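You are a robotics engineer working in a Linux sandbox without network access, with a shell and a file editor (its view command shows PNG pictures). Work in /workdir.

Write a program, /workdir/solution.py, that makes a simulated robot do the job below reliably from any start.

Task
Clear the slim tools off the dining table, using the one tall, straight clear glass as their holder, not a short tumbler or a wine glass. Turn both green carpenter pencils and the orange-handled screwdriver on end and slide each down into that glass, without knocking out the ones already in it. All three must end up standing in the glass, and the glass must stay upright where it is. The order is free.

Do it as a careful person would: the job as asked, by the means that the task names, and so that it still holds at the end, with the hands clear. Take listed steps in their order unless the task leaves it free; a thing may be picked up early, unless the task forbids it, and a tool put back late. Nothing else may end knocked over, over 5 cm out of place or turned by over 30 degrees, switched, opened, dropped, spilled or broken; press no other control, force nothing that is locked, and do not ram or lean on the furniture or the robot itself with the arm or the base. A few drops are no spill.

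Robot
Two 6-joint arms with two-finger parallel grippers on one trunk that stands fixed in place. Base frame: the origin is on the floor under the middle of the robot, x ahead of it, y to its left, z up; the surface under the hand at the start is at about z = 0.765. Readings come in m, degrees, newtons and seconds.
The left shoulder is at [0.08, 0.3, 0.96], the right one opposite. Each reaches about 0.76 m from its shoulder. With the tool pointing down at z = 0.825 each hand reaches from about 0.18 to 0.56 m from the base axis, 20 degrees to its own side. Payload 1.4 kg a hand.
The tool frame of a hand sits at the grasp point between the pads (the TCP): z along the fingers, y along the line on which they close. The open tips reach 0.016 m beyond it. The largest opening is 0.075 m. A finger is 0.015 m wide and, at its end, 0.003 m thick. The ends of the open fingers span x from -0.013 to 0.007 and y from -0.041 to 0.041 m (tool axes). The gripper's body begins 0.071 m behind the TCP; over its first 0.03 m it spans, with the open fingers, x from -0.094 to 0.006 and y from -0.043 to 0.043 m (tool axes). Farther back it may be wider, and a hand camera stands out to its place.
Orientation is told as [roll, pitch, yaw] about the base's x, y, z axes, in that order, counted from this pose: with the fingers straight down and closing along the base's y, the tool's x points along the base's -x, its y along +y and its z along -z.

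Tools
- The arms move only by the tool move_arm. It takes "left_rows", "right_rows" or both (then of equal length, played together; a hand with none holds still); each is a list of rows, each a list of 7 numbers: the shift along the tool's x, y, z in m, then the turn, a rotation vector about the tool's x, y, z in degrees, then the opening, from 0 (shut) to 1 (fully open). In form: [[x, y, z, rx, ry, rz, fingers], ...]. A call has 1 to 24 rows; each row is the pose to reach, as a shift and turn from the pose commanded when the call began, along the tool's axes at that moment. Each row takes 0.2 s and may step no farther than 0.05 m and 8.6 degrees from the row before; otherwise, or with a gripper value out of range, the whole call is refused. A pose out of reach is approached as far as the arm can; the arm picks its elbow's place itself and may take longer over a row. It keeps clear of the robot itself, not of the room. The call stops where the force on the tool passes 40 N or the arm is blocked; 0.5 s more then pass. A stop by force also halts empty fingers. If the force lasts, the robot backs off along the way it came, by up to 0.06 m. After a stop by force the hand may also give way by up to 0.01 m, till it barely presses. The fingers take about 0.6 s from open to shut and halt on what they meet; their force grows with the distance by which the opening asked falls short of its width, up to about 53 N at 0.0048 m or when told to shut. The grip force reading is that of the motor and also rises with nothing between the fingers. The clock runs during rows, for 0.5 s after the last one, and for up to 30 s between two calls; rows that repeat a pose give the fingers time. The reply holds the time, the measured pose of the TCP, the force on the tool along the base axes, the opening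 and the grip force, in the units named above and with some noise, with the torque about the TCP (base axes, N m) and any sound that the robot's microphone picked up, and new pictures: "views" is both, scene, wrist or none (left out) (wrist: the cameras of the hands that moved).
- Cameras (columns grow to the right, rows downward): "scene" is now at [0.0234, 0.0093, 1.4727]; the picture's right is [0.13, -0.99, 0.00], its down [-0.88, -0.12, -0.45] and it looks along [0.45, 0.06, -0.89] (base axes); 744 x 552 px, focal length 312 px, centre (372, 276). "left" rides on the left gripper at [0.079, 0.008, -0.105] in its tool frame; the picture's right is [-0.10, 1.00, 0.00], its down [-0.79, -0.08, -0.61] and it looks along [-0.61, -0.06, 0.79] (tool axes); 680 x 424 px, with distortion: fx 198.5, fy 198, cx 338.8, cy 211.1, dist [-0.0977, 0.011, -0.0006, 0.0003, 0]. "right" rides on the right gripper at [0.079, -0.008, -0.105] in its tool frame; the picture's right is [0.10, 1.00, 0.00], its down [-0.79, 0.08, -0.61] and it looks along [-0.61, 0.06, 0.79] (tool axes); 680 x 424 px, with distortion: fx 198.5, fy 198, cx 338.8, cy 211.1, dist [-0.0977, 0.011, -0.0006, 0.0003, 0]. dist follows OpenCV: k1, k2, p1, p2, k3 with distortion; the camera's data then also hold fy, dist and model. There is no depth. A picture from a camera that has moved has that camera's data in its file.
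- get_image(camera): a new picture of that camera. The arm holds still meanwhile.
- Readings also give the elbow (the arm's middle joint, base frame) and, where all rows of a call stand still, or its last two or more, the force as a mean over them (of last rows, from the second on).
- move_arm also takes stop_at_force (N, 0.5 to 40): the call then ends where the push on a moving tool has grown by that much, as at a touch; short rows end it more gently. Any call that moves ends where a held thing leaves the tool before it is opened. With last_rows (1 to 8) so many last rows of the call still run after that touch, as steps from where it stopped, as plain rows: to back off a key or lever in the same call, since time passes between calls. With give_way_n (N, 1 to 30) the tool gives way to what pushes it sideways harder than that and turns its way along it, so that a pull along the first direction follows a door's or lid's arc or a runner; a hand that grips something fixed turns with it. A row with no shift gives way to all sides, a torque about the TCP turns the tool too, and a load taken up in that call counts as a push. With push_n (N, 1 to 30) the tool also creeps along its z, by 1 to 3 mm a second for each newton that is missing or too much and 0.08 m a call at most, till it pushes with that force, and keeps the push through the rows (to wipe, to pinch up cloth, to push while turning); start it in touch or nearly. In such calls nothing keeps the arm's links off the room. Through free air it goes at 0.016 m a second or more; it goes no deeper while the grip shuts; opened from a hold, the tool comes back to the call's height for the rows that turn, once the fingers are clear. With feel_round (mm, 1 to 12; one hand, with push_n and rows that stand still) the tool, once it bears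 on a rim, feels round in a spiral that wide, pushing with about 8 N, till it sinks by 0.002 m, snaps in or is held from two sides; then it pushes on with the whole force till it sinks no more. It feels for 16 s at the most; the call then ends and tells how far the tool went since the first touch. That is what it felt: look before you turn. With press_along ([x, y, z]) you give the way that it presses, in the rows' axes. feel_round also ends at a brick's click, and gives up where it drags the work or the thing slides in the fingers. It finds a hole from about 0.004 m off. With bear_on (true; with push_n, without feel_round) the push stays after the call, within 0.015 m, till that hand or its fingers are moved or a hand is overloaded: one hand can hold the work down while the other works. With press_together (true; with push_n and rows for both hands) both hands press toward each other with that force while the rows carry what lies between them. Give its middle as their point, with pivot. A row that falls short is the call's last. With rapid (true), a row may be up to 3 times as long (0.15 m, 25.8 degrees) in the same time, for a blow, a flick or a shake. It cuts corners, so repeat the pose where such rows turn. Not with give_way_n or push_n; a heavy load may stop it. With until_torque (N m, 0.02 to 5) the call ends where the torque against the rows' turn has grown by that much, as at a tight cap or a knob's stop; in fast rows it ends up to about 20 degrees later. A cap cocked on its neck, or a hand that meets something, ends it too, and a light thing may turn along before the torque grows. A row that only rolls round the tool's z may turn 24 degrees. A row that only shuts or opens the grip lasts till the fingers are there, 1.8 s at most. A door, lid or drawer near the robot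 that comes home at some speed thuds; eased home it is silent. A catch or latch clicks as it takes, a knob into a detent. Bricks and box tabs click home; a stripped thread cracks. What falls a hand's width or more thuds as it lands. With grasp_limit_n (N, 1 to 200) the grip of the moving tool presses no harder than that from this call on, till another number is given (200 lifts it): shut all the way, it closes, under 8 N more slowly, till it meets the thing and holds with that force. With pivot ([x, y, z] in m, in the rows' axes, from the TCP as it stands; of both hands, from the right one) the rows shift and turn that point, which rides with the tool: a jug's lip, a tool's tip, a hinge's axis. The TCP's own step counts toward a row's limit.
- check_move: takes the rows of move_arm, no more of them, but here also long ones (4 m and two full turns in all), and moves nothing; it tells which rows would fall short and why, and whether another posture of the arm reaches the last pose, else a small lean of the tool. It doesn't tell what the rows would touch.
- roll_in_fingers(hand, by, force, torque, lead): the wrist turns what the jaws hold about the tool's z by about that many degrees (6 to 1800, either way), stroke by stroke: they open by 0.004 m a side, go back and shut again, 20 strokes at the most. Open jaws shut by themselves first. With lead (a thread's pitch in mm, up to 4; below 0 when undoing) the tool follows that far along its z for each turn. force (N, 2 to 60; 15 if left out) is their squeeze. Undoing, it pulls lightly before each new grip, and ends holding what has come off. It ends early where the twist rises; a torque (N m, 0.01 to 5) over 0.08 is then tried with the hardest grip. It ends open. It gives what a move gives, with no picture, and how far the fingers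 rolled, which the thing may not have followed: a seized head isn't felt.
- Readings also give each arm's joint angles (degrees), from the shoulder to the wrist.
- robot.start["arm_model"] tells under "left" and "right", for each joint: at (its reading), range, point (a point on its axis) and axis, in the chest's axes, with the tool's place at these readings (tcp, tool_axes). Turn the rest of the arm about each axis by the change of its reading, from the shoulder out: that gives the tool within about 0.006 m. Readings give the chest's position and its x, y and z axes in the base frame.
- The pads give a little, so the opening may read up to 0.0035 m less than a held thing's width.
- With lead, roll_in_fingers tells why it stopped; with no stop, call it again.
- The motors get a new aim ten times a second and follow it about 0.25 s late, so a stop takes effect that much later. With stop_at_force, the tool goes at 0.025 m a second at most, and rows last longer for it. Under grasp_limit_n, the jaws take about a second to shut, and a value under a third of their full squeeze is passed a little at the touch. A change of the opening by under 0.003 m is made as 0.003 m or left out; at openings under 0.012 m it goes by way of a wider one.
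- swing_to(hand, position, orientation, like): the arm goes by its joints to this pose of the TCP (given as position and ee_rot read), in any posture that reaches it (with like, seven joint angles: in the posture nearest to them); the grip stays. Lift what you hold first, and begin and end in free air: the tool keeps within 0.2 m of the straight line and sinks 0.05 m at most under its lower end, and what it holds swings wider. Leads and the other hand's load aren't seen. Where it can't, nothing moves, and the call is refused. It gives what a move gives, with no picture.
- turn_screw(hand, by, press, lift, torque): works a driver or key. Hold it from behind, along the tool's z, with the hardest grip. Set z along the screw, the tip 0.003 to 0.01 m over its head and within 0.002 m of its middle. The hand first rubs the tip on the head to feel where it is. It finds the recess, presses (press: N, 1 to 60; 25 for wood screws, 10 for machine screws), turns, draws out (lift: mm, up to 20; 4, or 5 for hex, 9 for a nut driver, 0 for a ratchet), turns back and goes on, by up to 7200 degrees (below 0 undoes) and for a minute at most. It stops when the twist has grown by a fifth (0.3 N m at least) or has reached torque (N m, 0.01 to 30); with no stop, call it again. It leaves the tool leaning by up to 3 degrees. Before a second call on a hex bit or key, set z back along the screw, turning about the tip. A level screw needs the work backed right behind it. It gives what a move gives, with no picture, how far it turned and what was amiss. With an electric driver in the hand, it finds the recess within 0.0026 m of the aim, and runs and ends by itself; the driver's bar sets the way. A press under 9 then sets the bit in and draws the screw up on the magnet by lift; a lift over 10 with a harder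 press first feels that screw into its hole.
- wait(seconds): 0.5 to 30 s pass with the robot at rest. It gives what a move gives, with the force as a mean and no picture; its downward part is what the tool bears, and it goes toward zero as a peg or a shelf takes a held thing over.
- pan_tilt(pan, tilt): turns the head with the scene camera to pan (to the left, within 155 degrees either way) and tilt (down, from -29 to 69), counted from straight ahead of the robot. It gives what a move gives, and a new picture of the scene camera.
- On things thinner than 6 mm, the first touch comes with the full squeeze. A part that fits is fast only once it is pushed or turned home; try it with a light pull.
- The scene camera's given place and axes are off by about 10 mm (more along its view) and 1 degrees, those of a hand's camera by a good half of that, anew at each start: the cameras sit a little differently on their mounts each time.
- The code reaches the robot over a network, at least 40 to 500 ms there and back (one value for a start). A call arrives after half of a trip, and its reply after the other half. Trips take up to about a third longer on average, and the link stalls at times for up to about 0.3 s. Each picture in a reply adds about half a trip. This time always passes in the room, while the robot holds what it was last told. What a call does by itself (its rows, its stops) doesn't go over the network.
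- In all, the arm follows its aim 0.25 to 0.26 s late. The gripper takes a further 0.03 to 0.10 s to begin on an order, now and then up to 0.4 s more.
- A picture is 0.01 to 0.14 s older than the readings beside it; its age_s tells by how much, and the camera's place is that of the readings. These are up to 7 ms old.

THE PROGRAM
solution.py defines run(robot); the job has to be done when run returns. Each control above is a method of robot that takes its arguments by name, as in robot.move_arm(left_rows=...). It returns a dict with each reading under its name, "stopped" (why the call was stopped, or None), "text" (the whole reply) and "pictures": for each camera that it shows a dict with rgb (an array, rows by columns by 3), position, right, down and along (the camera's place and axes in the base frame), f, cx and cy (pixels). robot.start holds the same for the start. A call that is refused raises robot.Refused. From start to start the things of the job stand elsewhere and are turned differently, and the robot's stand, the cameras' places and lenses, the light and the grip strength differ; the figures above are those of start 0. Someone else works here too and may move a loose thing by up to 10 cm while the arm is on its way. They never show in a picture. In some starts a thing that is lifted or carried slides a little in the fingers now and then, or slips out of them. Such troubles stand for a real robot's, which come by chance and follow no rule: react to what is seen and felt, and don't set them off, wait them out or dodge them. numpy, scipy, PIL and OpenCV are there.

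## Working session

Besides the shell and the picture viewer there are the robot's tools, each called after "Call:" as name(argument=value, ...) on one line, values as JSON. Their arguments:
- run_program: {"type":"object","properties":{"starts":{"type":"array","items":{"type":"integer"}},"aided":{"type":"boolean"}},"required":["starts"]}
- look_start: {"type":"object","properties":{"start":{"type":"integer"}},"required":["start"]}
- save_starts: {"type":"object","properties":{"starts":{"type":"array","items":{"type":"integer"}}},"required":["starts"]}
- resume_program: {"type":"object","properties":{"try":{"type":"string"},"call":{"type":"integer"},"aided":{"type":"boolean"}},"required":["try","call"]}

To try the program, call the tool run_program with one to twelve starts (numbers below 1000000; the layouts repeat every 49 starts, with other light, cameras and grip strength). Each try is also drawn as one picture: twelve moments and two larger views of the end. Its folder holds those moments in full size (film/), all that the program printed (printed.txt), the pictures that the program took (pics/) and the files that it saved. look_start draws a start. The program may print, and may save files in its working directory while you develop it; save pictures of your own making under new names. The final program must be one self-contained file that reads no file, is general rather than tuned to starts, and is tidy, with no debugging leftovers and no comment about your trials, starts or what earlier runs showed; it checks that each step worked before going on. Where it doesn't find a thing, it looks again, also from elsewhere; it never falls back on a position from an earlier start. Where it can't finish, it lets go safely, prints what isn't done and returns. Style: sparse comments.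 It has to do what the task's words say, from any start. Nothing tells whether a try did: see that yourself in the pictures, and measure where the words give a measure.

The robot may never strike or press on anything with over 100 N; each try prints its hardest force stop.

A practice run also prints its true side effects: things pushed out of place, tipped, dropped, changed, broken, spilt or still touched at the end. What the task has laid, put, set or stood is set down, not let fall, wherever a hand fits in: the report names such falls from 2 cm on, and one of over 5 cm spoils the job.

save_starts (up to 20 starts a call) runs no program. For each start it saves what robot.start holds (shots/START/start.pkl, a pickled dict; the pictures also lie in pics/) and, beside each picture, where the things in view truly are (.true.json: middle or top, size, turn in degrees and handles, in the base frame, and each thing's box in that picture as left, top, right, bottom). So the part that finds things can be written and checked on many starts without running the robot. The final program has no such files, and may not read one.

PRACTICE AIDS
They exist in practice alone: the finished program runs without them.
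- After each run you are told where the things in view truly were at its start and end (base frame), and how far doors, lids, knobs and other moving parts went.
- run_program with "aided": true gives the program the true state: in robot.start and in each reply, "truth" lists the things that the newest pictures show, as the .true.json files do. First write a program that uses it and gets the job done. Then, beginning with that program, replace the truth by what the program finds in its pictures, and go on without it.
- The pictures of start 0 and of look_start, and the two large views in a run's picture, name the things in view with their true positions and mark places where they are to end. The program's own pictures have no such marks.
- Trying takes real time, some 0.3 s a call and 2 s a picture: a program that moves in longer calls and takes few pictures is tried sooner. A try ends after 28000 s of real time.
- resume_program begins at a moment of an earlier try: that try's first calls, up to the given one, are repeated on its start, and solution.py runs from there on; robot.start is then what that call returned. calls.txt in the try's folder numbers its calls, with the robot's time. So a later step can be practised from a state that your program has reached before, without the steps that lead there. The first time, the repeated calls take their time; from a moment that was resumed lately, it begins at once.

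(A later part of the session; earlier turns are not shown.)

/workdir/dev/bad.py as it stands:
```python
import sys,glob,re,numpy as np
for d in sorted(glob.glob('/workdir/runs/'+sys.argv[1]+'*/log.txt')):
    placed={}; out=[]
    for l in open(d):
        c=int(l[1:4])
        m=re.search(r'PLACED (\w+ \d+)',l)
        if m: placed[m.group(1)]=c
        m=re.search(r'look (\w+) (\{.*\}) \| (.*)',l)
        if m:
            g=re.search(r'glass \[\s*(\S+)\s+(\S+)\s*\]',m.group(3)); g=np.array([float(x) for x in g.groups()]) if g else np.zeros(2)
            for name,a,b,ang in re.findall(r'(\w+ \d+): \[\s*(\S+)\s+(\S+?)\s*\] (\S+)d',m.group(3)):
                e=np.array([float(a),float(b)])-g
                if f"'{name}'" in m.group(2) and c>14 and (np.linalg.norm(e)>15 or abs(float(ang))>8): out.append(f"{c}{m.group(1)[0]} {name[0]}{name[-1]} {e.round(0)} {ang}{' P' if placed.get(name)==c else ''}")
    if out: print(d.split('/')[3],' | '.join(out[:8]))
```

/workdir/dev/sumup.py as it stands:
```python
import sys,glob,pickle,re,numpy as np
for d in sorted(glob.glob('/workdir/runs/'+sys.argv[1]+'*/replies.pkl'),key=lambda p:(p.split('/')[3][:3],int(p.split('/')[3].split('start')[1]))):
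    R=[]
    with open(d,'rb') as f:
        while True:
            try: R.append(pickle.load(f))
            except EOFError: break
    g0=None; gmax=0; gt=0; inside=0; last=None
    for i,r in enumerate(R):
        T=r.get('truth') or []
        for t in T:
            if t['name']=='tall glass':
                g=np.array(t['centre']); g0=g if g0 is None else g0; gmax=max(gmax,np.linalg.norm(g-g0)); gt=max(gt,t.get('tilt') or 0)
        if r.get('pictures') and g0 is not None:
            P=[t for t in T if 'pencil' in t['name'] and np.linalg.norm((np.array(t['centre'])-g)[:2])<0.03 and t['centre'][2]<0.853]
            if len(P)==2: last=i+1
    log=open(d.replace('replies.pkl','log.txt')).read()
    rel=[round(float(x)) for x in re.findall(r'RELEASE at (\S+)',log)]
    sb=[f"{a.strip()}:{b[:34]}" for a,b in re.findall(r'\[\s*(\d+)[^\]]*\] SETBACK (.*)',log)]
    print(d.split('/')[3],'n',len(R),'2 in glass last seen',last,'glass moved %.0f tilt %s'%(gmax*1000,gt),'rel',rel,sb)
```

Call:
run_program(starts=[55,58,61,62,63,64,65,66,67,68,69,70], aided=true)

```text
start 55: the program ran to its end; ended at 344 s after 177 calls; force stops 0; side effects: none; picture: runs/025_start55/film.png
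truly, at the start (base frame, m): carpenter pencil middle [0.381, -0.154, 0.768], turned 146.0 degrees; tall glass middle [0.479, -0.019, 0.84], turned -56.0 degrees; carpenter pencil middle [0.455, -0.349, 0.768], turned -101.0 degrees; cross screwdriver middle [0.575, 0.194, 0.78], turned -61.0 degrees; vegetable oil bottle middle [0.6, -0.536, 0.905], turned 101.0 degrees; lid middle [0.6, -0.536, 1.036], turned 101.0 degrees; elderflower bottle middle [0.6, -0.624, 0.918], turned 109.0 degrees; lid middle [0.6, -0.624, 1.06], turned 109.0 degrees; blue-rimmed plate middle [0.785, 0.15, 0.786], turned 89.0 degrees; blue-rimmed plate middle [0.784, 0.15, 0.78], turned 91.0 degrees; blue-rimmed plate middle [0.784, 0.151, 0.773], turned 91.0 degrees; bottle tray middle [0.6, -0.67, 0.775], turned 90.0 degrees
truly, at the end (base frame, m): carpenter pencil middle [0.485, -0.011, 0.847], turned -91.0 degrees; tall glass middle [0.479, -0.019, 0.84], turned -56.0 degrees; carpenter pencil middle [0.481, -0.017, 0.846], turned -153.0 degrees; cross screwdriver middle [0.469, -0.021, 0.877], turned -59.0 degrees
All three stand in the glass.

start 58: the program ran to its end; ended at 451 s after 206 calls; force stops 0; side effects: none; picture: runs/025_start58/film.png
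truly, at the start (base frame, m): carpenter pencil middle [0.372, -0.013, 0.768], turned -180.0 degrees; tall glass middle [0.445, 0.056, 0.84], turned 173.0 degrees; carpenter pencil middle [0.295, -0.058, 0.768], turned -12.0 degrees; cross screwdriver middle [0.453, 0.5, 0.78], turned 136.0 degrees; vegetable oil bottle middle [0.6, -0.486, 0.905], turned 101.0 degrees; lid middle [0.6, -0.486, 1.036], turned 101.0 degrees; elderflower bottle middle [0.6, -0.574, 0.918], turned 109.0 degrees; lid middle [0.6, -0.574, 1.06], turned 109.0 degrees; bottle tray middle [0.6, -0.62, 0.775], turned 90.0 degrees; condiment bottle middle [0.6, -0.662, 0.885], turned 85.0 degrees; blue-rimmed plate middle [0.785, 0.2, 0.786], turned 89.0 degrees; blue-rimmed plate middle [0.784, 0.2, 0.78], turned 91.0 degrees; blue-rimmed plate middle [0.784, 0.201, 0.773], turned 91.0 degrees; lid middle [0.6, -0.662, 0.996], turned 85.0 degrees
truly, at the end (base frame, m): carpenter pencil middle [0.45, 0.057, 0.846], turned -92.0 degrees; tall glass middle [0.445, 0.056, 0.84], turned 173.0 degrees; carpenter pencil middle [0.448, 0.067, 0.847], turned 79.0 degrees; cross screwdriver middle [0.441, 0.054, 0.879], turned -163.0 degrees
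All three stand in the glass.

start 61: the program ran to its end; ended at 454 s after 194 calls; force stops 0; side effects: none; picture: runs/025_start61/film.png
truly, at the start (base frame, m): carpenter pencil middle [0.366, -0.076, 0.768], turned 83.0 degrees; tall glass middle [0.527, 0.047, 0.84], turned 113.0 degrees; carpenter pencil middle [0.342, -0.232, 0.768], turned -172.0 degrees; cross screwdriver middle [0.359, 0.375, 0.78], turned -43.0 degrees; vegetable oil bottle middle [0.55, -0.486, 0.905], turned 101.0 degrees; elderflower bottle middle [0.55, -0.574, 0.918], turned 109.0 degrees; lid middle [0.55, -0.574, 1.06], turned 109.0 degrees; blue-rimmed plate middle [0.735, 0.2, 0.786], turned 89.0 degrees; blue-rimmed plate middle [0.734, 0.2, 0.78], turned 91.0 degrees; bottle tray middle [0.55, -0.62, 0.775], turned 90.0 degrees; blue-rimmed plate middle [0.734, 0.201, 0.773], turned 91.0 degrees; condiment bottle middle [0.55, -0.662, 0.885], turned 85.0 degrees; wine glass middle [0.788, -0.467, 0.852], turned 93.0 degrees
truly, at the end (base frame, m): carpenter pencil middle [0.533, 0.059, 0.847], turned -131.0 degrees; tall glass middle [0.527, 0.047, 0.84], turned 113.0 degrees; carpenter pencil middle [0.527, 0.051, 0.846], turned -64.0 degrees; cross screwdriver middle [0.532, 0.042, 0.879], turned -168.0 degrees
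Setback: the screwdriver is not in line with the glass
All three stand in the glass.

start 62: the program ran to its end; ended at 509 s after 207 calls; force stops 0; side effects: none; picture: runs/025_start62/film.png
truly, at the start (base frame, m): carpenter pencil middle [0.321, -0.239, 0.768], turned -7.0 degrees; tall glass middle [0.459, -0.191, 0.84], turned 176.0 degrees; carpenter pencil middle [0.361, -0.41, 0.768], turned -164.0 degrees; cross screwdriver middle [0.265, 0.177, 0.78], turned 130.0 degrees; vegetable oil bottle middle [0.55, -0.536, 0.905], turned 101.0 degrees; lid middle [0.55, -0.536, 1.036], turned 101.0 degrees; elderflower bottle middle [0.55, -0.624, 0.918], turned 109.0 degrees; blue-rimmed plate middle [0.735, 0.15, 0.786], turned 89.0 degrees; blue-rimmed plate middle [0.734, 0.15, 0.78], turned 91.0 degrees; blue-rimmed plate middle [0.734, 0.151, 0.773], turned 91.0 degrees; lid middle [0.55, -0.624, 1.06], turned 109.0 degrees; bottle tray middle [0.55, -0.67, 0.775], turned 90.0 degrees; condiment bottle middle [0.55, -0.712, 0.885], turned 85.0 degrees; wine glass middle [0.788, -0.517, 0.852], turned 93.0 degrees
truly, at the end (base frame, m): carpenter pencil middle [0.464, -0.182, 0.847], turned -131.0 degrees; tall glass middle [0.459, -0.191, 0.84], turned 176.0 degrees; carpenter pencil middle [0.467, -0.191, 0.847], turned -121.0 degrees; cross screwdriver middle [0.45, -0.19, 0.879], turned -153.0 degrees
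All three stand in the glass.

start 63: the program ran to its end; ended at 609 s after 289 calls; force stops 0; side effects: none; picture: runs/025_start63/film.png
truly, at the start (base frame, m): carpenter pencil middle [0.434, -0.166, 0.768], turned 63.0 degrees; tall glass middle [0.402, 0.09, 0.84], turned -131.0 degrees; carpenter pencil middle [0.396, -0.375, 0.768], turned 139.0 degrees; cross screwdriver middle [0.38, 0.189, 0.78], turned 12.0 degrees; vegetable oil bottle middle [0.6, -0.536, 0.905], turned 101.0 degrees; lid middle [0.6, -0.536, 1.036], turned 101.0 degrees; elderflower bottle middle [0.6, -0.624, 0.918], turned 109.0 degrees; lid middle [0.6, -0.624, 1.06], turned 109.0 degrees; blue-rimmed plate middle [0.785, 0.15, 0.786], turned 89.0 degrees; blue-rimmed plate middle [0.784, 0.15, 0.78], turned 91.0 degrees; blue-rimmed plate middle [0.784, 0.151, 0.773], turned 91.0 degrees; bottle tray middle [0.6, -0.67, 0.775], turned 90.0 degrees
truly, at the end (base frame, m): carpenter pencil middle [0.412, 0.085, 0.846], turned -112.0 degrees; tall glass middle [0.402, 0.09, 0.84], turned -131.0 degrees; carpenter pencil middle [0.404, 0.1, 0.847], turned -98.0 degrees; cross screwdriver middle [0.394, 0.094, 0.877], turned -74.0 degrees
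Setback: the pencil is no longer where it was
All three stand in the glass.

start 64: the program ran to its end; ended at 420 s after 189 calls; force stops 0; side effects: none; picture: runs/025_start64/film.png
truly, at the start (base frame, m): carpenter pencil middle [0.41, -0.112, 0.768], turned -176.0 degrees; tall glass middle [0.426, -0.005, 0.84], turned 28.0 degrees; carpenter pencil middle [0.423, -0.373, 0.768], turned -155.0 degrees; cross screwdriver middle [0.343, 0.236, 0.78], turned 78.0 degrees; vegetable oil bottle middle [0.55, -0.486, 0.905], turned 101.0 degrees; elderflower bottle middle [0.55, -0.574, 0.918], turned 109.0 degrees; lid middle [0.55, -0.574, 1.06], turned 109.0 degrees; blue-rimmed plate middle [0.735, 0.2, 0.786], turned 89.0 degrees; blue-rimmed plate middle [0.734, 0.2, 0.78], turned 91.0 degrees; blue-rimmed plate middle [0.734, 0.201, 0.773], turned 91.0 degrees; bottle tray middle [0.55, -0.62, 0.775], turned 90.0 degrees; condiment bottle middle [0.55, -0.662, 0.885], turned 85.0 degrees; wine glass middle [0.788, -0.467, 0.852], turned 93.0 degrees
truly, at the end (base frame, m): carpenter pencil middle [0.422, 0.007, 0.847], turned -106.0 degrees; tall glass middle [0.426, -0.005, 0.84], turned 28.0 degrees; carpenter pencil middle [0.42, -0.005, 0.846], turned -63.0 degrees; cross screwdriver middle [0.424, -0.01, 0.878], turned 33.0 degrees
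Setback: the pencil is no longer where it was
All three stand in the glass.

start 65: the program ran to its end; ended at 376 s after 181 calls; force stops 0; side effects: none; picture: runs/025_start65/film.png
truly, at the start (base frame, m): carpenter pencil middle [0.307, -0.076, 0.768], turned 93.0 degrees; tall glass middle [0.436, 0.12, 0.84], turned 0.0 degrees; carpenter pencil middle [0.297, -0.263, 0.768], turned 27.0 degrees; cross screwdriver middle [0.462, 0.275, 0.78], turned -159.0 degrees; vegetable oil bottle middle [0.6, -0.586, 0.905], turned 101.0 degrees; lid middle [0.6, -0.586, 1.036], turned 101.0 degrees; elderflower bottle middle [0.6, -0.674, 0.918], turned 109.0 degrees
truly, at the end (base frame, m): carpenter pencil middle [0.44, 0.131, 0.847], turned -106.0 degrees; tall glass middle [0.436, 0.12, 0.84], turned 0.0 degrees; carpenter pencil middle [0.426, 0.125, 0.847], turned 110.0 degrees; cross screwdriver middle [0.428, 0.117, 0.876], turned -36.0 degrees
All three stand in the glass.

start 66: the program ran to its end; ended at 373 s after 180 calls; force stops 0; side effects: none; picture: runs/025_start66/film.png
truly, at the start (base frame, m): carpenter pencil middle [0.323, -0.011, 0.768], turned 65.0 degrees; tall glass middle [0.551, -0.037, 0.84], turned -82.0 degrees; carpenter pencil middle [0.289, -0.199, 0.768], turned 149.0 degrees; cross screwdriver middle [0.404, 0.155, 0.78], turned 43.0 degrees; vegetable oil bottle middle [0.6, -0.536, 0.905], turned 101.0 degrees; lid middle [0.6, -0.536, 1.036], turned 101.0 degrees; elderflower bottle middle [0.6, -0.624, 0.918], turned 109.0 degrees; lid middle [0.6, -0.624, 1.06], turned 109.0 degrees; blue-rimmed plate middle [0.785, 0.15, 0.786], turned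 89.0 degrees; blue-rimmed plate middle [0.784, 0.15, 0.78], turned 91.0 degrees; blue-rimmed plate middle [0.784, 0.151, 0.773], turned 91.0 degrees; bottle tray middle [0.6, -0.67, 0.775], turned 90.0 degrees
truly, at the end (base frame, m): carpenter pencil middle [0.548, -0.046, 0.847], turned 72.0 degrees; tall glass middle [0.551, -0.037, 0.84], turned -82.0 degrees; carpenter pencil middle [0.547, -0.037, 0.846], turned 40.0 degrees; cross screwdriver middle [0.55, -0.026, 0.876], turned -11.0 degrees
All three stand in the glass.

start 67: the program ran to its end; ended at 451 s after 231 calls; force stops 0; side effects: none; picture: runs/025_start67/film.png
truly, at the start (base frame, m): carpenter pencil middle [0.565, -0.283, 0.768], turned -180.0 degrees; tall glass middle [0.534, -0.174, 0.84], turned -91.0 degrees; carpenter pencil middle [0.539, -0.321, 0.768], turned -1.0 degrees; cross screwdriver middle [0.558, 0.288, 0.78], turned 107.0 degrees; vegetable oil bottle middle [0.6, -0.586, 0.905], turned 101.0 degrees; elderflower bottle middle [0.6, -0.674, 0.918], turned 109.0 degrees
truly, at the end (base frame, m): carpenter pencil middle [0.539, -0.172, 0.847], turned -106.0 degrees; tall glass middle [0.534, -0.174, 0.84], turned -91.0 degrees; carpenter pencil middle [0.543, -0.165, 0.847], turned -140.0 degrees; cross screwdriver middle [0.524, -0.17, 0.878], turned -63.0 degrees
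All three stand in the glass.

start 68: the program ran to its end; ended at 447 s after 206 calls; force stops 0; side effects: none; picture: runs/025_start68/film.png
truly, at the start (base frame, m): carpenter pencil middle [0.316, -0.134, 0.768], turned 98.0 degrees; tall glass middle [0.583, 0.093, 0.84], turned 13.0 degrees; carpenter pencil middle [0.416, -0.322, 0.768], turned 109.0 degrees; cross screwdriver middle [0.368, 0.296, 0.78], turned 6.0 degrees; vegetable oil bottle middle [0.6, -0.536, 0.905], turned 101.0 degrees; lid middle [0.6, -0.536, 1.036], turned 101.0 degrees; elderflower bottle middle [0.6, -0.624, 0.918], turned 109.0 degrees; lid middle [0.6, -0.624, 1.06], turned 109.0 degrees; blue-rimmed plate middle [0.785, 0.15, 0.786], turned 89.0 degrees; blue-rimmed plate middle [0.784, 0.15, 0.78], turned 91.0 degrees; blue-rimmed plate middle [0.784, 0.151, 0.773], turned 91.0 degrees; bottle tray middle [0.6, -0.67, 0.775], turned 90.0 degrees
truly, at the end (base frame, m): carpenter pencil middle [0.593, 0.098, 0.847], turned -94.0 degrees; tall glass middle [0.583, 0.093, 0.84], turned 13.0 degrees; carpenter pencil middle [0.579, 0.103, 0.847], turned -99.0 degrees; cross screwdriver middle [0.573, 0.092, 0.876], turned -56.0 degrees
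All three stand in the glass.

start 69: the program ran to its end; ended at 445 s after 212 calls; force stops 0; side effects: none; picture: runs/025_start69/film.png
truly, at the start (base frame, m): carpenter pencil middle [0.516, -0.239, 0.768], turned 120.0 degrees; tall glass middle [0.486, -0.085, 0.84], turned -154.0 degrees; carpenter pencil middle [0.38, -0.511, 0.768], turned -169.0 degrees; cross screwdriver middle [0.31, 0.048, 0.78], turned 69.0 degrees; vegetable oil bottle middle [0.6, -0.586, 0.905], turned 101.0 degrees; lid middle [0.6, -0.586, 1.036], turned 101.0 degrees; elderflower bottle middle [0.6, -0.674, 0.918], turned 109.0 degrees; blue-rimmed plate middle [0.785, 0.1, 0.786], turned 89.0 degrees; blue-rimmed plate middle [0.784, 0.1, 0.78], turned 91.0 degrees; blue-rimmed plate middle [0.784, 0.101, 0.773], turned 91.0 degrees
truly, at the end (base frame, m): carpenter pencil middle [0.497, -0.079, 0.847], turned -171.0 degrees; tall glass middle [0.486, -0.085, 0.84], turned -154.0 degrees; carpenter pencil middle [0.491, -0.093, 0.847], turned 11.0 degrees; cross screwdriver middle [0.474, -0.085, 0.879], turned 80.0 degrees
All three stand in the glass.

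start 70: the program ran to its end; ended at 339 s after 179 calls; force stops 0; side effects: none; picture: runs/025_start70/film.png
truly, at the start (base frame, m): carpenter pencil middle [0.461, -0.082, 0.768], turned -70.0 degrees; tall glass middle [0.39, 0.091, 0.84], turned -10.0 degrees; carpenter pencil middle [0.362, -0.164, 0.768], turned 55.0 degrees; cross screwdriver middle [0.347, 0.231, 0.78], turned 179.0 degrees; vegetable oil bottle middle [0.55, -0.536, 0.905], turned 101.0 degrees; lid middle [0.55, -0.536, 1.036], turned 101.0 degrees; elderflower bottle middle [0.55, -0.624, 0.918], turned 109.0 degrees; blue-rimmed plate middle [0.735, 0.15, 0.786], turned 89.0 degrees; blue-rimmed plate middle [0.734, 0.15, 0.78], turned 91.0 degrees; blue-rimmed plate middle [0.734, 0.151, 0.773], turned 91.0 degrees; lid middle [0.55, -0.624, 1.06], turned 109.0 degrees; bottle tray middle [0.55, -0.67, 0.775], turned 90.0 degrees; condiment bottle middle [0.55, -0.712, 0.885], turned 85.0 degrees; wine glass middle [0.788, -0.517, 0.852], turned 93.0 degrees
truly, at the end (base frame, m): carpenter pencil middle [0.391, 0.106, 0.848], turned 30.0 degrees; tall glass middle [0.39, 0.091, 0.84], turned -10.0 degrees; carpenter pencil middle [0.394, 0.08, 0.847], turned -83.0 degrees; cross screwdriver middle [0.383, 0.091, 0.879], turned 110.0 degrees
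All three stand in the glass.
```

```bash
cd /workdir && python3 dev/sumup.py 025 | cut -c1-330; python3 dev/nudge.py 025; python3 dev/bad.py 025
```

```text
025_start55 n 178 2 in glass last seen 178 glass moved 0 tilt 0 rel [9, 12, 0] []
025_start58 n 207 2 in glass last seen 207 glass moved 0 tilt 0 rel [17, 9, -1] []
025_start61 n 195 2 in glass last seen 195 glass moved 0 tilt 0 rel [8, 18, -2] ['160:the screwdriver is not in line wit']
025_start62 n 208 2 in glass last seen 208 glass moved 0 tilt 0 rel [5, 13, -3] []
025_start63 n 290 2 in glass last seen 290 glass moved 0 tilt 0 rel [5, 7, -1] ['35:the pencil is no longer where it w']
025_start64 n 190 2 in glass last seen 190 glass moved 0 tilt 0 rel [13, 19, 1] ['79:the pencil is no longer where it w']
025_start65 n 182 2 in glass last seen 182 glass moved 2 tilt 2 rel [8, 19, 1] []
025_start66 n 181 2 in glass last seen 181 glass moved 0 tilt 0 rel [7, 12, -2] []
025_start67 n 232 2 in glass last seen 232 glass moved 0 tilt 0 rel [6, 12, 4] []
025_start68 n 207 2 in glass last seen 207 glass moved 0 tilt 0 rel [12, 21, -1] []
025_start69 n 213 2 in glass last seen 213 glass moved 0 tilt 0 rel [1, 22, 0] []
025_start70 n 180 2 in glass last seen 180 glass moved 0 tilt 0 rel [19, 17, -1] []
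025_start65 [(171, [0.0, -1.0], 1), (172, [1.0, 0.0], 1), (173, [0.0, -1.0], 2), (175, [-1.0, 2.0], 0)]
     120 standing 20.2312 [ -3. -18.] [-0. 24.] | 120 standing -0.7537 [ 3. -6.] [ 3. -6.] | 146 heading -67.5 0.4938 | 151 heading -60.0 0.107 | 151 entry [ 9. -15.] [ 5. -9.] 3.0937
     168 down 0.821 0.0767 | 169 down 0.809 0.0583 | 170 down 0.797 -0.1134 | 171 down 0.785 0.0529 | 172 down 0.773 4.117 | 173 down 0.7691 7.8427
     hold [48.2 -4.9 -1.1 9.7 -0.1] mid err [ 7. 3. -1.] true tilt 88 yaw 104.0 mine tilt 87 yaw -61 [0.436, 0.119, 0.84] 1 glass [4. 3.]
```

```bash
cd /workdir; ls; ls src dev; wc -l src/*.py solution.py
```

```text
dev
log.txt
pics
runs
shots
solution.py
src
src_v1
src_v2
start0
dev:
a.png
b.png
bad.py
build.py
cache
common.py
crops.py
ed.py
exp1.py
exp1_body.py
exp2.py
exp3.py
exp4.py
exp5.py
fit1.py
k0.py
kin.py
lg.sh
list.py
nudge.py
obs.pkl
replay.py
shadow.py
sheet.py
sumup.py
t1.py
t10.py
t11.py
t12.py
t13.py
t14.py
t15.py
t16.py
t17.py
t18.py
t19.py
t2.py
t20.py
t21.py
t22.py
t3.py
t4.py
t5.py
t6.py
t7.py
t8.py
t9.py
tops.py
trace.py
tt.py
vis.py
x16.py
x17.py
x18.py
x19.py
x20.py
x21.py

src:
p0_head.py
p1_kin.py
p2_vis.py
p3_est.py
p4_room.py
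p5_arm.py
p6_plan.py
p7_job.py
    61 src/p0_head.py
   100 src/p1_kin.py
   298 src/p2_vis.py
   111 src/p3_est.py
   149 src/p4_room.py
    70 src/p5_arm.py
   236 src/p6_plan.py
   660 src/p7_job.py
  1740 solution.py
  3425 total
```

```bash
cd /workdir; cat dev/build.py; cat src/p0_head.py src/p1_kin.py src/p2_vis.py
```

```text
import glob,re,sys
final='final' in sys.argv
parts=sorted(glob.glob('/workdir/src/p*.py'))
extra=[a for a in sys.argv[1:] if a.endswith('.py')]
src=''
for i,p in enumerate(parts):
    src+=open(p).read()
    if i==0 and not final: src+=open('/workdir/dev/trace.py').read()+'\n\n'
for p in extra: src+='\n\n'+open(p).read()
if final: src=''.join(l for l in src.splitlines(True) if not re.match(r'\s*trace\w*\(',l))
src=src.rstrip('\n')+'\n'
open('/workdir/solution.py','w').write(src)
print(len(src.splitlines()),'lines')
"""Stands both carpenter pencils and the screwdriver in the tall glass."""
from collections import Counter, namedtuple
from itertools import combinations, product

import cv2
import numpy as np
from scipy import ndimage
from scipy.spatial.transform import Rotation

UP = np.array([0.0, 0.0, 1.0])
TABLE = 0.765
RIM, GLASS_FLOOR = TABLE + 0.15, TABLE + 0.012
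BORE_RADIUS, RIM_RADIUS, GLASS_RADIUS = 0.029, 0.031, 0.032

# Lengths run from the butt. The marks are the ends of the green paint, or the orange caps.
Shape = namedtuple("Shape", "count length marks height width")
SHAPES = {
    "pencil": Shape(2, 0.142, (0.0, 0.121), 0.0035, 0.013),
    "screwdriver": Shape(1, 0.204, (0.008, 0.092), 0.0155, 0.033),
}


class Trouble(Exception):
    """A step did not work out."""


def unit(v):
    v = np.asarray(v, float)
    return v / np.maximum(np.linalg.norm(v, axis=-1, keepdims=True), 1e-12)


def dot(a, b):
    return np.sum(a * b, -1)


def apply(matrix, v):
    return np.einsum("...ij,...j->...i", matrix, v)


def vector(*parts):
    return np.stack(np.broadcast_arrays(*parts), -1).astype(float)


def level(heading):
    return vector(np.cos(heading), np.sin(heading), 0.0)


def turn(axis, angle):
    i, j = (axis + 1) % 3, (axis + 2) % 3
    matrix = np.zeros(np.shape(angle) + (3, 3))
    matrix[..., axis, axis] = 1
    matrix[..., i, i] = matrix[..., j, j] = np.cos(angle)
    matrix[..., j, i], matrix[..., i, j] = np.sin(angle), -np.sin(angle)
    return matrix


def to_segment(points, a, b):
    share = np.clip(dot(points - a, b - a) / dot(b - a, b - a), 0, 1)
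    return np.linalg.norm(points - a - share[..., None] * (b - a), axis=-1)


# Arm model

SIDE = {"left": 1.0, "right": -1.0}
UPPER, FORE, WRIST, HAND, CRANK = 0.264, (0.245, 0.0, 0.06), 0.074, 0.1663, 0.044
LINKS = ((1, (0, 0, UPPER)), (1, FORE), (1, (WRIST, 0, 0)), (2, (0, 0, 0)), (0, (HAND, 0, -CRANK)))
MASSES = ((1.4, (0, 0, 0.132)), (1.0, (0.122, 0, 0.03)), (0.45, (0.037, 0, 0)), (0.35, (0.03, 0, 0)),
          (0.7, (0.076, 0, -0.014)))
TOOL_AXES = np.array([[0.0, 0, 1], [0, 1, 0], [-1, 0, 0]])
LOWEST, HIGHEST = np.radians([[-148, -88, -88, -88, -88, -118], [148, 118, 85, 88, 88, 118]])
FRICTION = np.radians([0.2, 0.55, 0.42, 0.27, 0.32, 0.33])
PARKED = np.radians([0, -40, 0, 25, 0, 0])
WIDEST = 0.075
CAMERA, GAZE = np.array([0.079, 0.0, -0.105]), np.array([-0.5, 0.0, 0.866])
PLATE_LOW, PLATE_HIGH = np.array([-0.07, -0.42, 0.83]), np.array([0.165, 0.42, 0.87])

# Balls (x, y, z, radius) that cover the links, keyed by their frame in chain().
LINK_BALLS = {
    0: [(0, 0, z, 0.05) for z in (0.13, 0.2, 0.264)],
    1: [(x, 0, 0.06, 0.045) for x in (0.0, 0.06, 0.12, 0.18, 0.245)],
    2: [(WRIST, 0, z, 0.035) for z in (0.0, 0.035, 0.07)],
    5: [(-0.044, 0, -0.16, 0.035), (-0.044, 0, -0.12, 0.035), (0.088, 0, -0.119, 0.027), (0.03, 0, -0.12, 0.015)]
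       + [(x, y, -0.082, 0.018) for x in (-0.078, -0.044, -0.01) for y in (-0.027, 0.027)],
}
FINGER_BALLS = np.array([(0, 0.001, 0.01, 0.006), (-0.008, 0.002, -0.004, 0.012), (-0.016, 0.005, -0.028, 0.02),
                         (-0.05, 0.008, -0.05, 0.018), (-0.014, 0.01, -0.056, 0.02), (-0.08, 0.008, -0.062, 0.014)])
LINK_COUNT = sum(map(len, LINK_BALLS.values()))


def joints(hand, reply):
    a, side = reply[hand + "_joint angles"], SIDE[hand]
    return np.radians([-side * a[0], a[1], a[3] - 90, a[4], side * (a[5] - 90), -side * a[6]])


def mount(hand):
    return np.array([0.06, 0.3 * SIDE[hand], 0.96])


def chain(hand, q):
    """Place and axes of each link from the upper arm out; the last is the tool's."""
    axes = turn(2, q[..., 0])
    place = mount(hand) + 0.02 * axes[..., 0]
    frames = []
    for i, (axis, link) in enumerate(LINKS, 1):
        axes = axes @ turn(axis, q[..., i])
        frames.append((place, axes))
        place = place + axes @ link
    return frames + [(place, axes @ TOOL_AXES)]


def forward(hand, q):
    return chain(hand, q)[-1]


def inverse(hand, place, axes):
    """Joint angles for a tool pose, and their slack to the nearest limit (below 0: out of reach)."""
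    wrist = place - CRANK * axes[..., 0] - HAND * axes[..., 2] - mount(hand)
    swing = np.arctan2(wrist[..., 1], wrist[..., 0])
    rest = turn(2, -swing) @ axes @ TOOL_AXES.T
    pitch = np.arctan2(-rest[..., 2, 0], rest[..., 0, 0])
    x = np.hypot(wrist[..., 0], wrist[..., 1]) - 0.02 - WRIST * np.cos(pitch)
    z = wrist[..., 2] + WRIST * np.sin(pitch)
    fore = np.linalg.norm(FORE)
    cosine = np.clip((x * x + z * z - UPPER ** 2 - fore ** 2) / (2 * UPPER * fore), -1, 1)
    bend = np.arccos(cosine)
    shoulder = np.arctan2(x, z) - np.arctan2(fore * np.sin(bend), UPPER + fore * cosine)
    elbow = bend - np.arctan2(FORE[0], FORE[2])
    q = vector(swing, shoulder, elbow, (pitch - shoulder - elbow + np.pi) % (2 * np.pi) - np.pi,
               np.arcsin(np.clip(rest[..., 1, 0], -1, 1)), np.arctan2(-rest[..., 1, 2], rest[..., 1, 1]))
    return q, np.minimum(np.minimum(q - LOWEST, HIGHEST - q).min(-1), (bend - 0.15) / 2)


def gravity(hand, q):
    """Torque of the arm's weight on each joint."""
    frames = chain(hand, q)
    torque = np.zeros(np.shape(q))
    for k, (mass, centre) in enumerate(MASSES):
        point = frames[k][0] + frames[k][1] @ centre
        for j in range(k + 1):
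            place, axes = frames[j]
            torque[..., j + 1] += dot(np.cross(point - place, -9.81 * mass * UP), axes[..., LINKS[j][0]])
    return torque


def balls(hand, q, width, load=()):
    """Centres and radii of balls over the links, then the fingers, then the load."""
    frames = chain(hand, q)
    fingers = FINGER_BALLS + (0, width / 2, 0, 0)
    groups = list(LINK_BALLS.items()) + [(5, fingers), (5, fingers * (1, -1, 1, 1)), (5, load)]
    groups = [(frames[k], np.reshape(group, (-1, 4))) for k, group in groups]
    centres = [place[..., None, :] + group[:, :3] @ np.swapaxes(axes, -1, -2) for (place, axes), group in groups]
    return np.concatenate(centres, -2), np.concatenate([group[:, 3] for _, group in groups])


def hand_axes(ahead, above, tilt):
    """Tool axes with the camera's side toward ahead and the fingers tilted toward it from straight down."""
    cos, sin = np.cos(tilt)[..., None], np.sin(tilt)[..., None]
    x, z = cos * ahead + sin * above, sin * ahead - cos * above
    return np.stack([x, np.cross(z, x), z], -1)


# Pictures

# marks: the butt's end first; clear: which marks are in plain view; sure: evidence for that order.
Sighting = namedtuple("Sighting", "kind marks clear sure")


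class View:
    """A picture with its camera. eye and axes begin as told and are corrected later."""

    def __init__(self, reply, camera, arms):
        picture = reply["pictures"][camera]
        self.camera = camera
        self.q = {hand: arm.q for hand, arm in arms.items()}
        self.width = {hand: arm.width for hand, arm in arms.items()}
        u, _, vt = np.linalg.svd(vector(picture["right"], picture["down"], picture["along"]))
        self.told = self.eye, self.axes = np.array(picture["position"], float), u @ vt
        self.focal = np.array([picture["f"], picture.get("fy", picture["f"])], float)
        self.centre = np.array([picture["cx"], picture["cy"]], float)
        self.lens = np.array(picture.get("dist", np.zeros(5)), float)
        rgb = np.asarray(picture["rgb"])[..., :3].astype(np.float32)
        self.size = np.array(rgb.shape[1::-1])
        top, low = rgb.max(2), rgb.min(2)
        plain = (top - low < 0.35 * top) & (top > np.percentile(top, 80)) & (top < 250)
        rgb /= np.median(rgb[plain], axis=0) if plain.sum() > 500 else 160
        self.grey = rgb.mean(2)
        red, green, blue = cv2.split(cv2.GaussianBlur(rgb, (0, 0), 0.6))
        top, low = np.maximum.reduce([red, green, blue]), np.minimum.reduce([red, green, blue])
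        self.green = (green - np.maximum(red, blue)) / (green + 0.2)
        self.orange = (red - np.maximum(green, blue)) / (red + 0.2)
        self.green_or_wood = (green - blue) / (top + 0.1)
        self.bare = ((low > 0.25) & (top - low < 0.25 * top)).astype(np.float32)
        self.white = ((low > 0.43) & (top - low < 0.14 * top)).astype(np.float32)

    def distort(self, n):
        k1, k2, p1, p2, k3 = self.lens
        x, y = n[..., 0], n[..., 1]
        r2 = x * x + y * y
        gain = 1 + r2 * (k1 + r2 * (k2 + r2 * k3))
        return vector(x * gain + 2 * p1 * x * y + p2 * (r2 + 2 * x * x),
                      y * gain + p1 * (r2 + 2 * y * y) + 2 * p2 * x * y)

    def project(self, points):
        local = (points - self.eye) @ self.axes
        n = np.clip(local[..., :2] / np.maximum(local[..., 2:], 1e-6), -4, 4)
        return self.distort(n) * self.focal + self.centre

    def rays(self, pixels):
        """Directions in the camera's own axes."""
        n = bent = np.clip((pixels - self.centre) / self.focal, -2.2, 2.2)
        for _ in range(14 if self.lens.any() else 0):
            n = n + bent - self.distort(n)
        return unit(vector(n[..., 0], n[..., 1], 1.0))

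    def shows(self, points, margin=3):
        pixels = self.project(points)
        return np.all((pixels > margin) & (pixels < self.size - 1 - margin), -1)

    def sample(self, image, points):
        pixels = self.project(points)
        return ndimage.map_coordinates(image, [pixels[..., 1], pixels[..., 0]], order=1, mode="nearest")


class Plane:
    """A plane in space on which a picture is measured; unwanted tells which of its points to leave out."""

    def __init__(self, view, origin, normal, unwanted=None):
        self.view, self.origin, self.normal, self.unwanted = view, origin, normal, unwanted

    def points(self, pixels):
        rays = self.view.rays(pixels) @ self.view.axes.T
        reach = (self.origin - self.view.eye) @ self.normal / (rays @ self.normal + 1e-9)
        return self.view.eye + rays * np.where(reach > 0, reach, 1e3)[..., None]

    def across(self, way):
        return np.cross(self.normal, way)

    def patches(self, image, faint, strong):
        """Points of each patch of one colour, out to half its strength."""
        count, labels, stats, _ = cv2.connectedComponentsWithStats((image > faint).astype(np.uint8))
        for label in np.nonzero(stats[1:count, 4] >= 8)[0] + 1:
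            x, y, w, h = stats[label, :4]
            rows, columns = np.nonzero(labels[y:y + h, x:x + w] == label)
            values = image[rows + y, columns + x]
            peak = np.percentile(values, 85)
            points = self.points(vector(columns + x, rows + y)[values > 0.52 * peak])
            if self.unwanted:
                points = points[~self.unwanted(points)]
            if len(points) and peak > strong and np.linalg.norm(points - self.view.eye, axis=1).max() < 1.4:
                yield points

    def strips(self, points):
        """Splits a patch into straight strips; gives the middle, way and points of each."""
        for _ in range(3):
            if len(points) < 12:
                return
            way = main_axis(points)
            own = np.ones(len(points), bool)
            if np.ptp(points @ self.across(way)) > 0.026:
                angles = np.radians(np.arange(0, 180, 2))[:, None]
                offsets = (np.cos(angles) * way + np.sin(angles) * self.across(way)) @ points.T
                offsets -= offsets.min(1, keepdims=True)
                counts = [np.convolve(np.bincount((row / 0.002).astype(int)), np.ones(8)) for row in offsets]
                best = np.argmax([c.max() for c in counts])
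                own = np.abs(offsets[best] - (counts[best].argmax() - 3) * 0.002) < 0.0095
            if own.sum() >= 12:
                yield points[own].mean(0), main_axis(points[own]), points[own]
            points = points[~own]


def main_axis(points):
    return np.linalg.svd(points - points.mean(0), full_matrices=False)[2][0]


def spread(values):
    return np.diff(np.percentile(values, [3, 97]))[0]


def find_pencils(plane):
    view, found = plane.view, []
    for patch in sorted(plane.patches(view.green, 0.07, 0.11), key=len, reverse=True):
        for middle, way, points in plane.strips(patch):
            along, side = (points - middle) @ way, plane.across(way)
            known = any(to_segment(middle, *marks) < 0.006 for marks in found)
            if known or not (0.03 < np.ptp(along) < 0.19 and spread(points @ side) < 0.024):
                continue
            steps = np.arange(along.min() - 0.05, along.max() + 0.05, 0.0005)
            lanes = np.linspace(-0.003, 0.003, 5)[:, None] * side
            profile = view.sample(view.green, middle + steps[:, None, None] * way + lanes).mean(1)
            painted = steps[profile > 0.45 * np.percentile(profile[100:-100], 70)]
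            painted = max(np.split(painted, np.nonzero(np.diff(painted) > 0.007)[0] + 1), key=len)
            if len(painted) < 40:
                continue
            marks = middle + painted[[0, -1], None] * way
            beyond = marks[:, None] + np.array([-1, 1])[:, None, None] * np.linspace(0.004, 0.012, 5)[:, None] * way
            beside = np.concatenate([beyond + 0.012 * side, beyond - 0.012 * side], 1)
            wood = view.sample(view.orange, beyond).mean(1) - view.sample(view.orange, beside).mean(1)
            lead = np.diff(np.where(view.sample(view.bare, beside).mean(1) > 0.6, wood - 0.03, 0))[0]
            full = np.ptp(painted) > 0.96 * np.ptp(SHAPES["pencil"].marks)
            clear = view.shows(beyond[:, 0]) & (full | (view.sample(view.grey, beyond[:, :3]).mean(1) > 0.25))
            order = slice(None, None, 1 if lead > 0 else -1)
            found.append(marks)
            yield Sighting("pencil", marks[order], clear[order], min(abs(lead) / 0.05, 2) * clear.all())


def shaft_ridge(plane, lines):
    """How much darker than both its sides each point of these lines is."""
    view = plane.view
    side = 0.007 * plane.across(unit(lines[..., -1:, :] - lines[..., :1, :]))
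    left, core, right = (view.sample(view.grey, lines + k * side) for k in (-1, 0, 1))
    beside = np.minimum(left, right)
    ridge = np.clip((beside - core) / (beside + 0.2), -0.1, 0.3)
    return ridge * (view.shows(lines) & (view.sample(view.green, lines) < 0.05))


def find_shaft(plane, cap, way, fan=12, aside=4):
    """Strength and points of the best thin line from within aside mm of a cap and fan degrees of way."""
    angles = np.radians(np.arange(-fan, fan + 0.1, 0.5))[:, None, None, None]
    ways = np.cos(angles) * way + np.sin(angles) * plane.across(way)
    roots = cap + 0.001 * np.arange(-aside, aside + 1)[:, None, None] * plane.across(way)
    lines = (roots + ways * np.linspace(0.03, 0.1, 24)[:, None]).reshape(-1, 24, 3)
    ridge = shaft_ridge(plane, lines).mean(-1)
    return ridge.max(), lines[ridge.argmax()]


def find_caps(plane):
    return [p for p in plane.patches(plane.view.orange, 0.2, 0.24) if 0.012 < np.linalg.norm(np.ptp(p, axis=0)) < 0.085]


def find_screwdrivers(plane):
    view = plane.view
    for pair in combinations(find_caps(plane), 2):
        marks = np.array([cap.mean(0) for cap in pair])
        way = unit(marks[1] - marks[0])
        handle = view.sample(view.grey, np.linspace(*marks, 16)[5:-5])
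        if 0.055 < np.linalg.norm(marks[1] - marks[0]) < 0.12 and np.median(handle) < 0.42:
            shafts = find_shaft(plane, marks[0], -way)[0], find_shaft(plane, marks[1], way)[0]
            girths = [spread(cap @ plane.across(way)) for cap in pair]
            lead = (shafts[1] - shafts[0]) / 0.08 + (girths[0] - girths[1]) / 0.008
            clear = np.array([view.shows(cap, 1).all() for cap in pair])
            order = slice(None, None, 1 if lead > 0 else -1)
            yield Sighting("screwdriver", marks[order], clear[order], min(abs(lead), 2) * clear.all())


def find_blades(plane, way):
    """Sightings of a screwdriver's front cap and tip, for one that points about along way."""
    view = plane.view
    for cap in find_caps(plane):
        strength, line = find_shaft(plane, cap.mean(0), way, 45, 4 if view.camera in SIDE else 13)
        if strength > 0.05:
            ahead = unit(line[-1] - line[0])
            root = line[0] + ahead * ((cap.mean(0) - line[0]) @ ahead)
            line = line[0] + ahead * np.arange(0, 0.15, 0.001)[:, None]
            ridge = shaft_ridge(plane, line)
            end = np.cumsum(ridge[:-20] - 0.5 * strength).argmax()
            beyond = slice(end + 6, end + 20)
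            tip = (view.shows(line[beyond]).all() and ridge[beyond].mean() < 0.2 * strength
                   and view.sample(view.grey, line[beyond]).min() > 0.4 and ridge[:end + 1].mean() > 0.08
                   and view.sample(view.green, line[end:end + 20]).max() < 0.05)
            trace("   blade", view.camera, strength, end, tip)
            if end > 25:
                yield Sighting("screwdriver", np.array([root, line[end]]), np.array([True, tip]), 0)


FINDERS = {"pencil": find_pencils, "screwdriver": find_screwdrivers}


def find_lying(view, kind):
    """Slim sightings that have bare table on both sides."""
    shape = SHAPES[kind]
    plane = Plane(view, (TABLE + shape.height) * UP, UP)
    for sighting in FINDERS[kind](plane):
        a, b = sighting.marks
        line, side = np.linspace(a, b, 12), plane.across(unit(b - a))
        bare = view.sample(view.bare, line + np.array([-1, 1])[:, None, None] * (shape.width / 2 + 0.015) * side)
        green = view.sample(view.green, line + np.arange(-0.04, 0.04, 0.001)[:, None, None] * side).mean(1)
        if bare.mean() > 0.45 and np.sum(green > max(green.max() / 2, 0.05)) < 36:
            yield sighting


def is_whole(sighting):
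    first, last = SHAPES[sighting.kind].marks
    ratio = np.linalg.norm(sighting.marks[1] - sighting.marks[0]) / (last - first)
    return sighting.clear.all() and 0.85 < ratio < 1.2


def find_rims(view, low, high, least=0.3):
    """Dark rings of the rim's size at the rim's height, as (score, middle), the best first."""
    step, gap, spokes = 0.00125, 0.0035, 20
    radii = RIM_RADIUS * (np.linspace(0.88, 1.12, 7) if view.camera in SIDE else np.ones(1))
    pad = int((radii[-1] + gap) / step) + 3
    xs, ys = (np.arange(low[i] - pad * step, high[i] + pad * step, step) for i in (0, 1))
    pixels = view.project(vector(xs[:, None], ys[None], RIM)).astype(np.float32)
    flat = cv2.GaussianBlur(cv2.remap(np.log(view.grey + 0.1), pixels, None, cv2.INTER_CUBIC), (0, 0), 0.7)

    def shifted(image, by):
        matrix = np.float32([[1, 0, by[1] / step], [0, 1, by[0] / step]])
        return cv2.warpAffine(image, matrix, image.shape[::-1], flags=cv2.INTER_LINEAR | cv2.WARP_INVERSE_MAP)

    scores = np.zeros(radii.shape + flat.shape, np.float32)
    for way in level(np.arange(spokes) * np.pi / spokes):
        ridge = np.clip((np.minimum(shifted(flat, gap * way), shifted(flat, -gap * way)) - flat) / 0.07, -0.5, 1)
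        scores += [(shifted(ridge, radius * way) + shifted(ridge, -radius * way)) / (2 * spokes) for radius in radii]
    score, xs, ys = scores.max(0)[pad:-pad, pad:-pad], xs[pad:-pad], ys[pad:-pad]
    peaks = (score >= cv2.dilate(score, np.ones((25, 25), np.uint8))) & (score > least)
    return sorted(((score[i, j], vector(xs[i], ys[j], RIM)) for i, j in np.argwhere(peaks)), key=lambda r: -r[0])


def find_standing(view, glass, most):
    """Foot and top, from the glass's axis, of each pencil that shows in the glass from above."""
    x, y = np.meshgrid(*[np.arange(-0.027, 0.0271, 0.003)] * 2)
    spots = vector(x, y, 0)[np.hypot(x, y) < 0.026]
    feet, tops = np.moveaxis(list(product(spots + GLASS_FLOOR * UP, spots + RIM * UP)), 1, 0)
    lows = Plane(view, RIM * UP, UP).points(view.project(glass + 0.9 * feet + 0.1 * tops))
    lines = lows[:, None] + np.linspace(0, 1, 12)[:, None] * (glass + tops - lows)[:, None]
    paint = view.sample(cv2.GaussianBlur(np.clip(view.green_or_wood / 0.14 - 1, -0.5, 0.5), (0, 0), 1.5), lines)
    lengths, found = np.linalg.norm(lines[:, -1] - lows, axis=1), []
    # A pencil stands straight, or else it leans on the wall.
    unlikely = np.clip(0.022 - np.hypot(*tops.T[:2]), 0, np.hypot(*(tops - feet).T[:2]))
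    for _ in range(most):
        score = paint.mean(1) * (lengths + 0.012) - 0.15 * unlikely
        best = score.argmax()
        trace("   standing", score[best] * 1000, (feet[best, :2] * 1000).round(0), (tops[best, :2] * 1000).round(0))
        if score[best] < 0.001:
            break
        found.append((feet[best], tops[best]))
        paint = np.where(to_segment(lines, lows[best], lines[best, -1] + 1e-6) < 0.0075, np.minimum(paint, -0.05), paint)
    return found


def shows_handle(view, glass):
    """Whether an orange cap shows over the glass."""
    x, y, z = np.meshgrid(*[np.arange(-0.03, 0.031, 0.005)] * 2, RIM + np.arange(0.045, 0.07, 0.005))
    return np.mean(view.sample(view.orange, glass + vector(x, y, z)) > 0.2) > 0.03


def find_fingertip(view, expected):
    """Pixel of the end of a dark finger against the table, or None."""
    left, top = np.round(expected).astype(int) - 36
    patch = cv2.GaussianBlur(view.grey[top:top + 96, left:left + 72], (0, 0), 0.6)
    patch = cv2.resize(patch, None, fx=4, fy=4, interpolation=cv2.INTER_LINEAR)
    dark, light = np.percentile(patch[-80:], 15), np.median(patch[:200])
    for _ in range(2):
        shade = patch < (dark + light) / 2
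        if not shade[-1].any():
            return None
        labels = cv2.connectedComponents(shade.astype(np.uint8))[1]
        finger = labels == np.bincount(labels[-1][shade[-1]]).argmax()
        rows, columns = np.nonzero(finger)
        row = rows.min()
        column = columns[rows <= row + 8].mean()
        if not 24 <= row <= 300:
            return None
        light = np.median(patch[row - 24:row - 8, max(int(column) - 16, 0):int(column) + 16])
    if light > 1.5 * dark + 0.05 and 8 < finger[row + 24].sum() < 56:
        return np.array([left + (column - 1.5) / 4, top + (row - 1.5) / 4])
    return None
```

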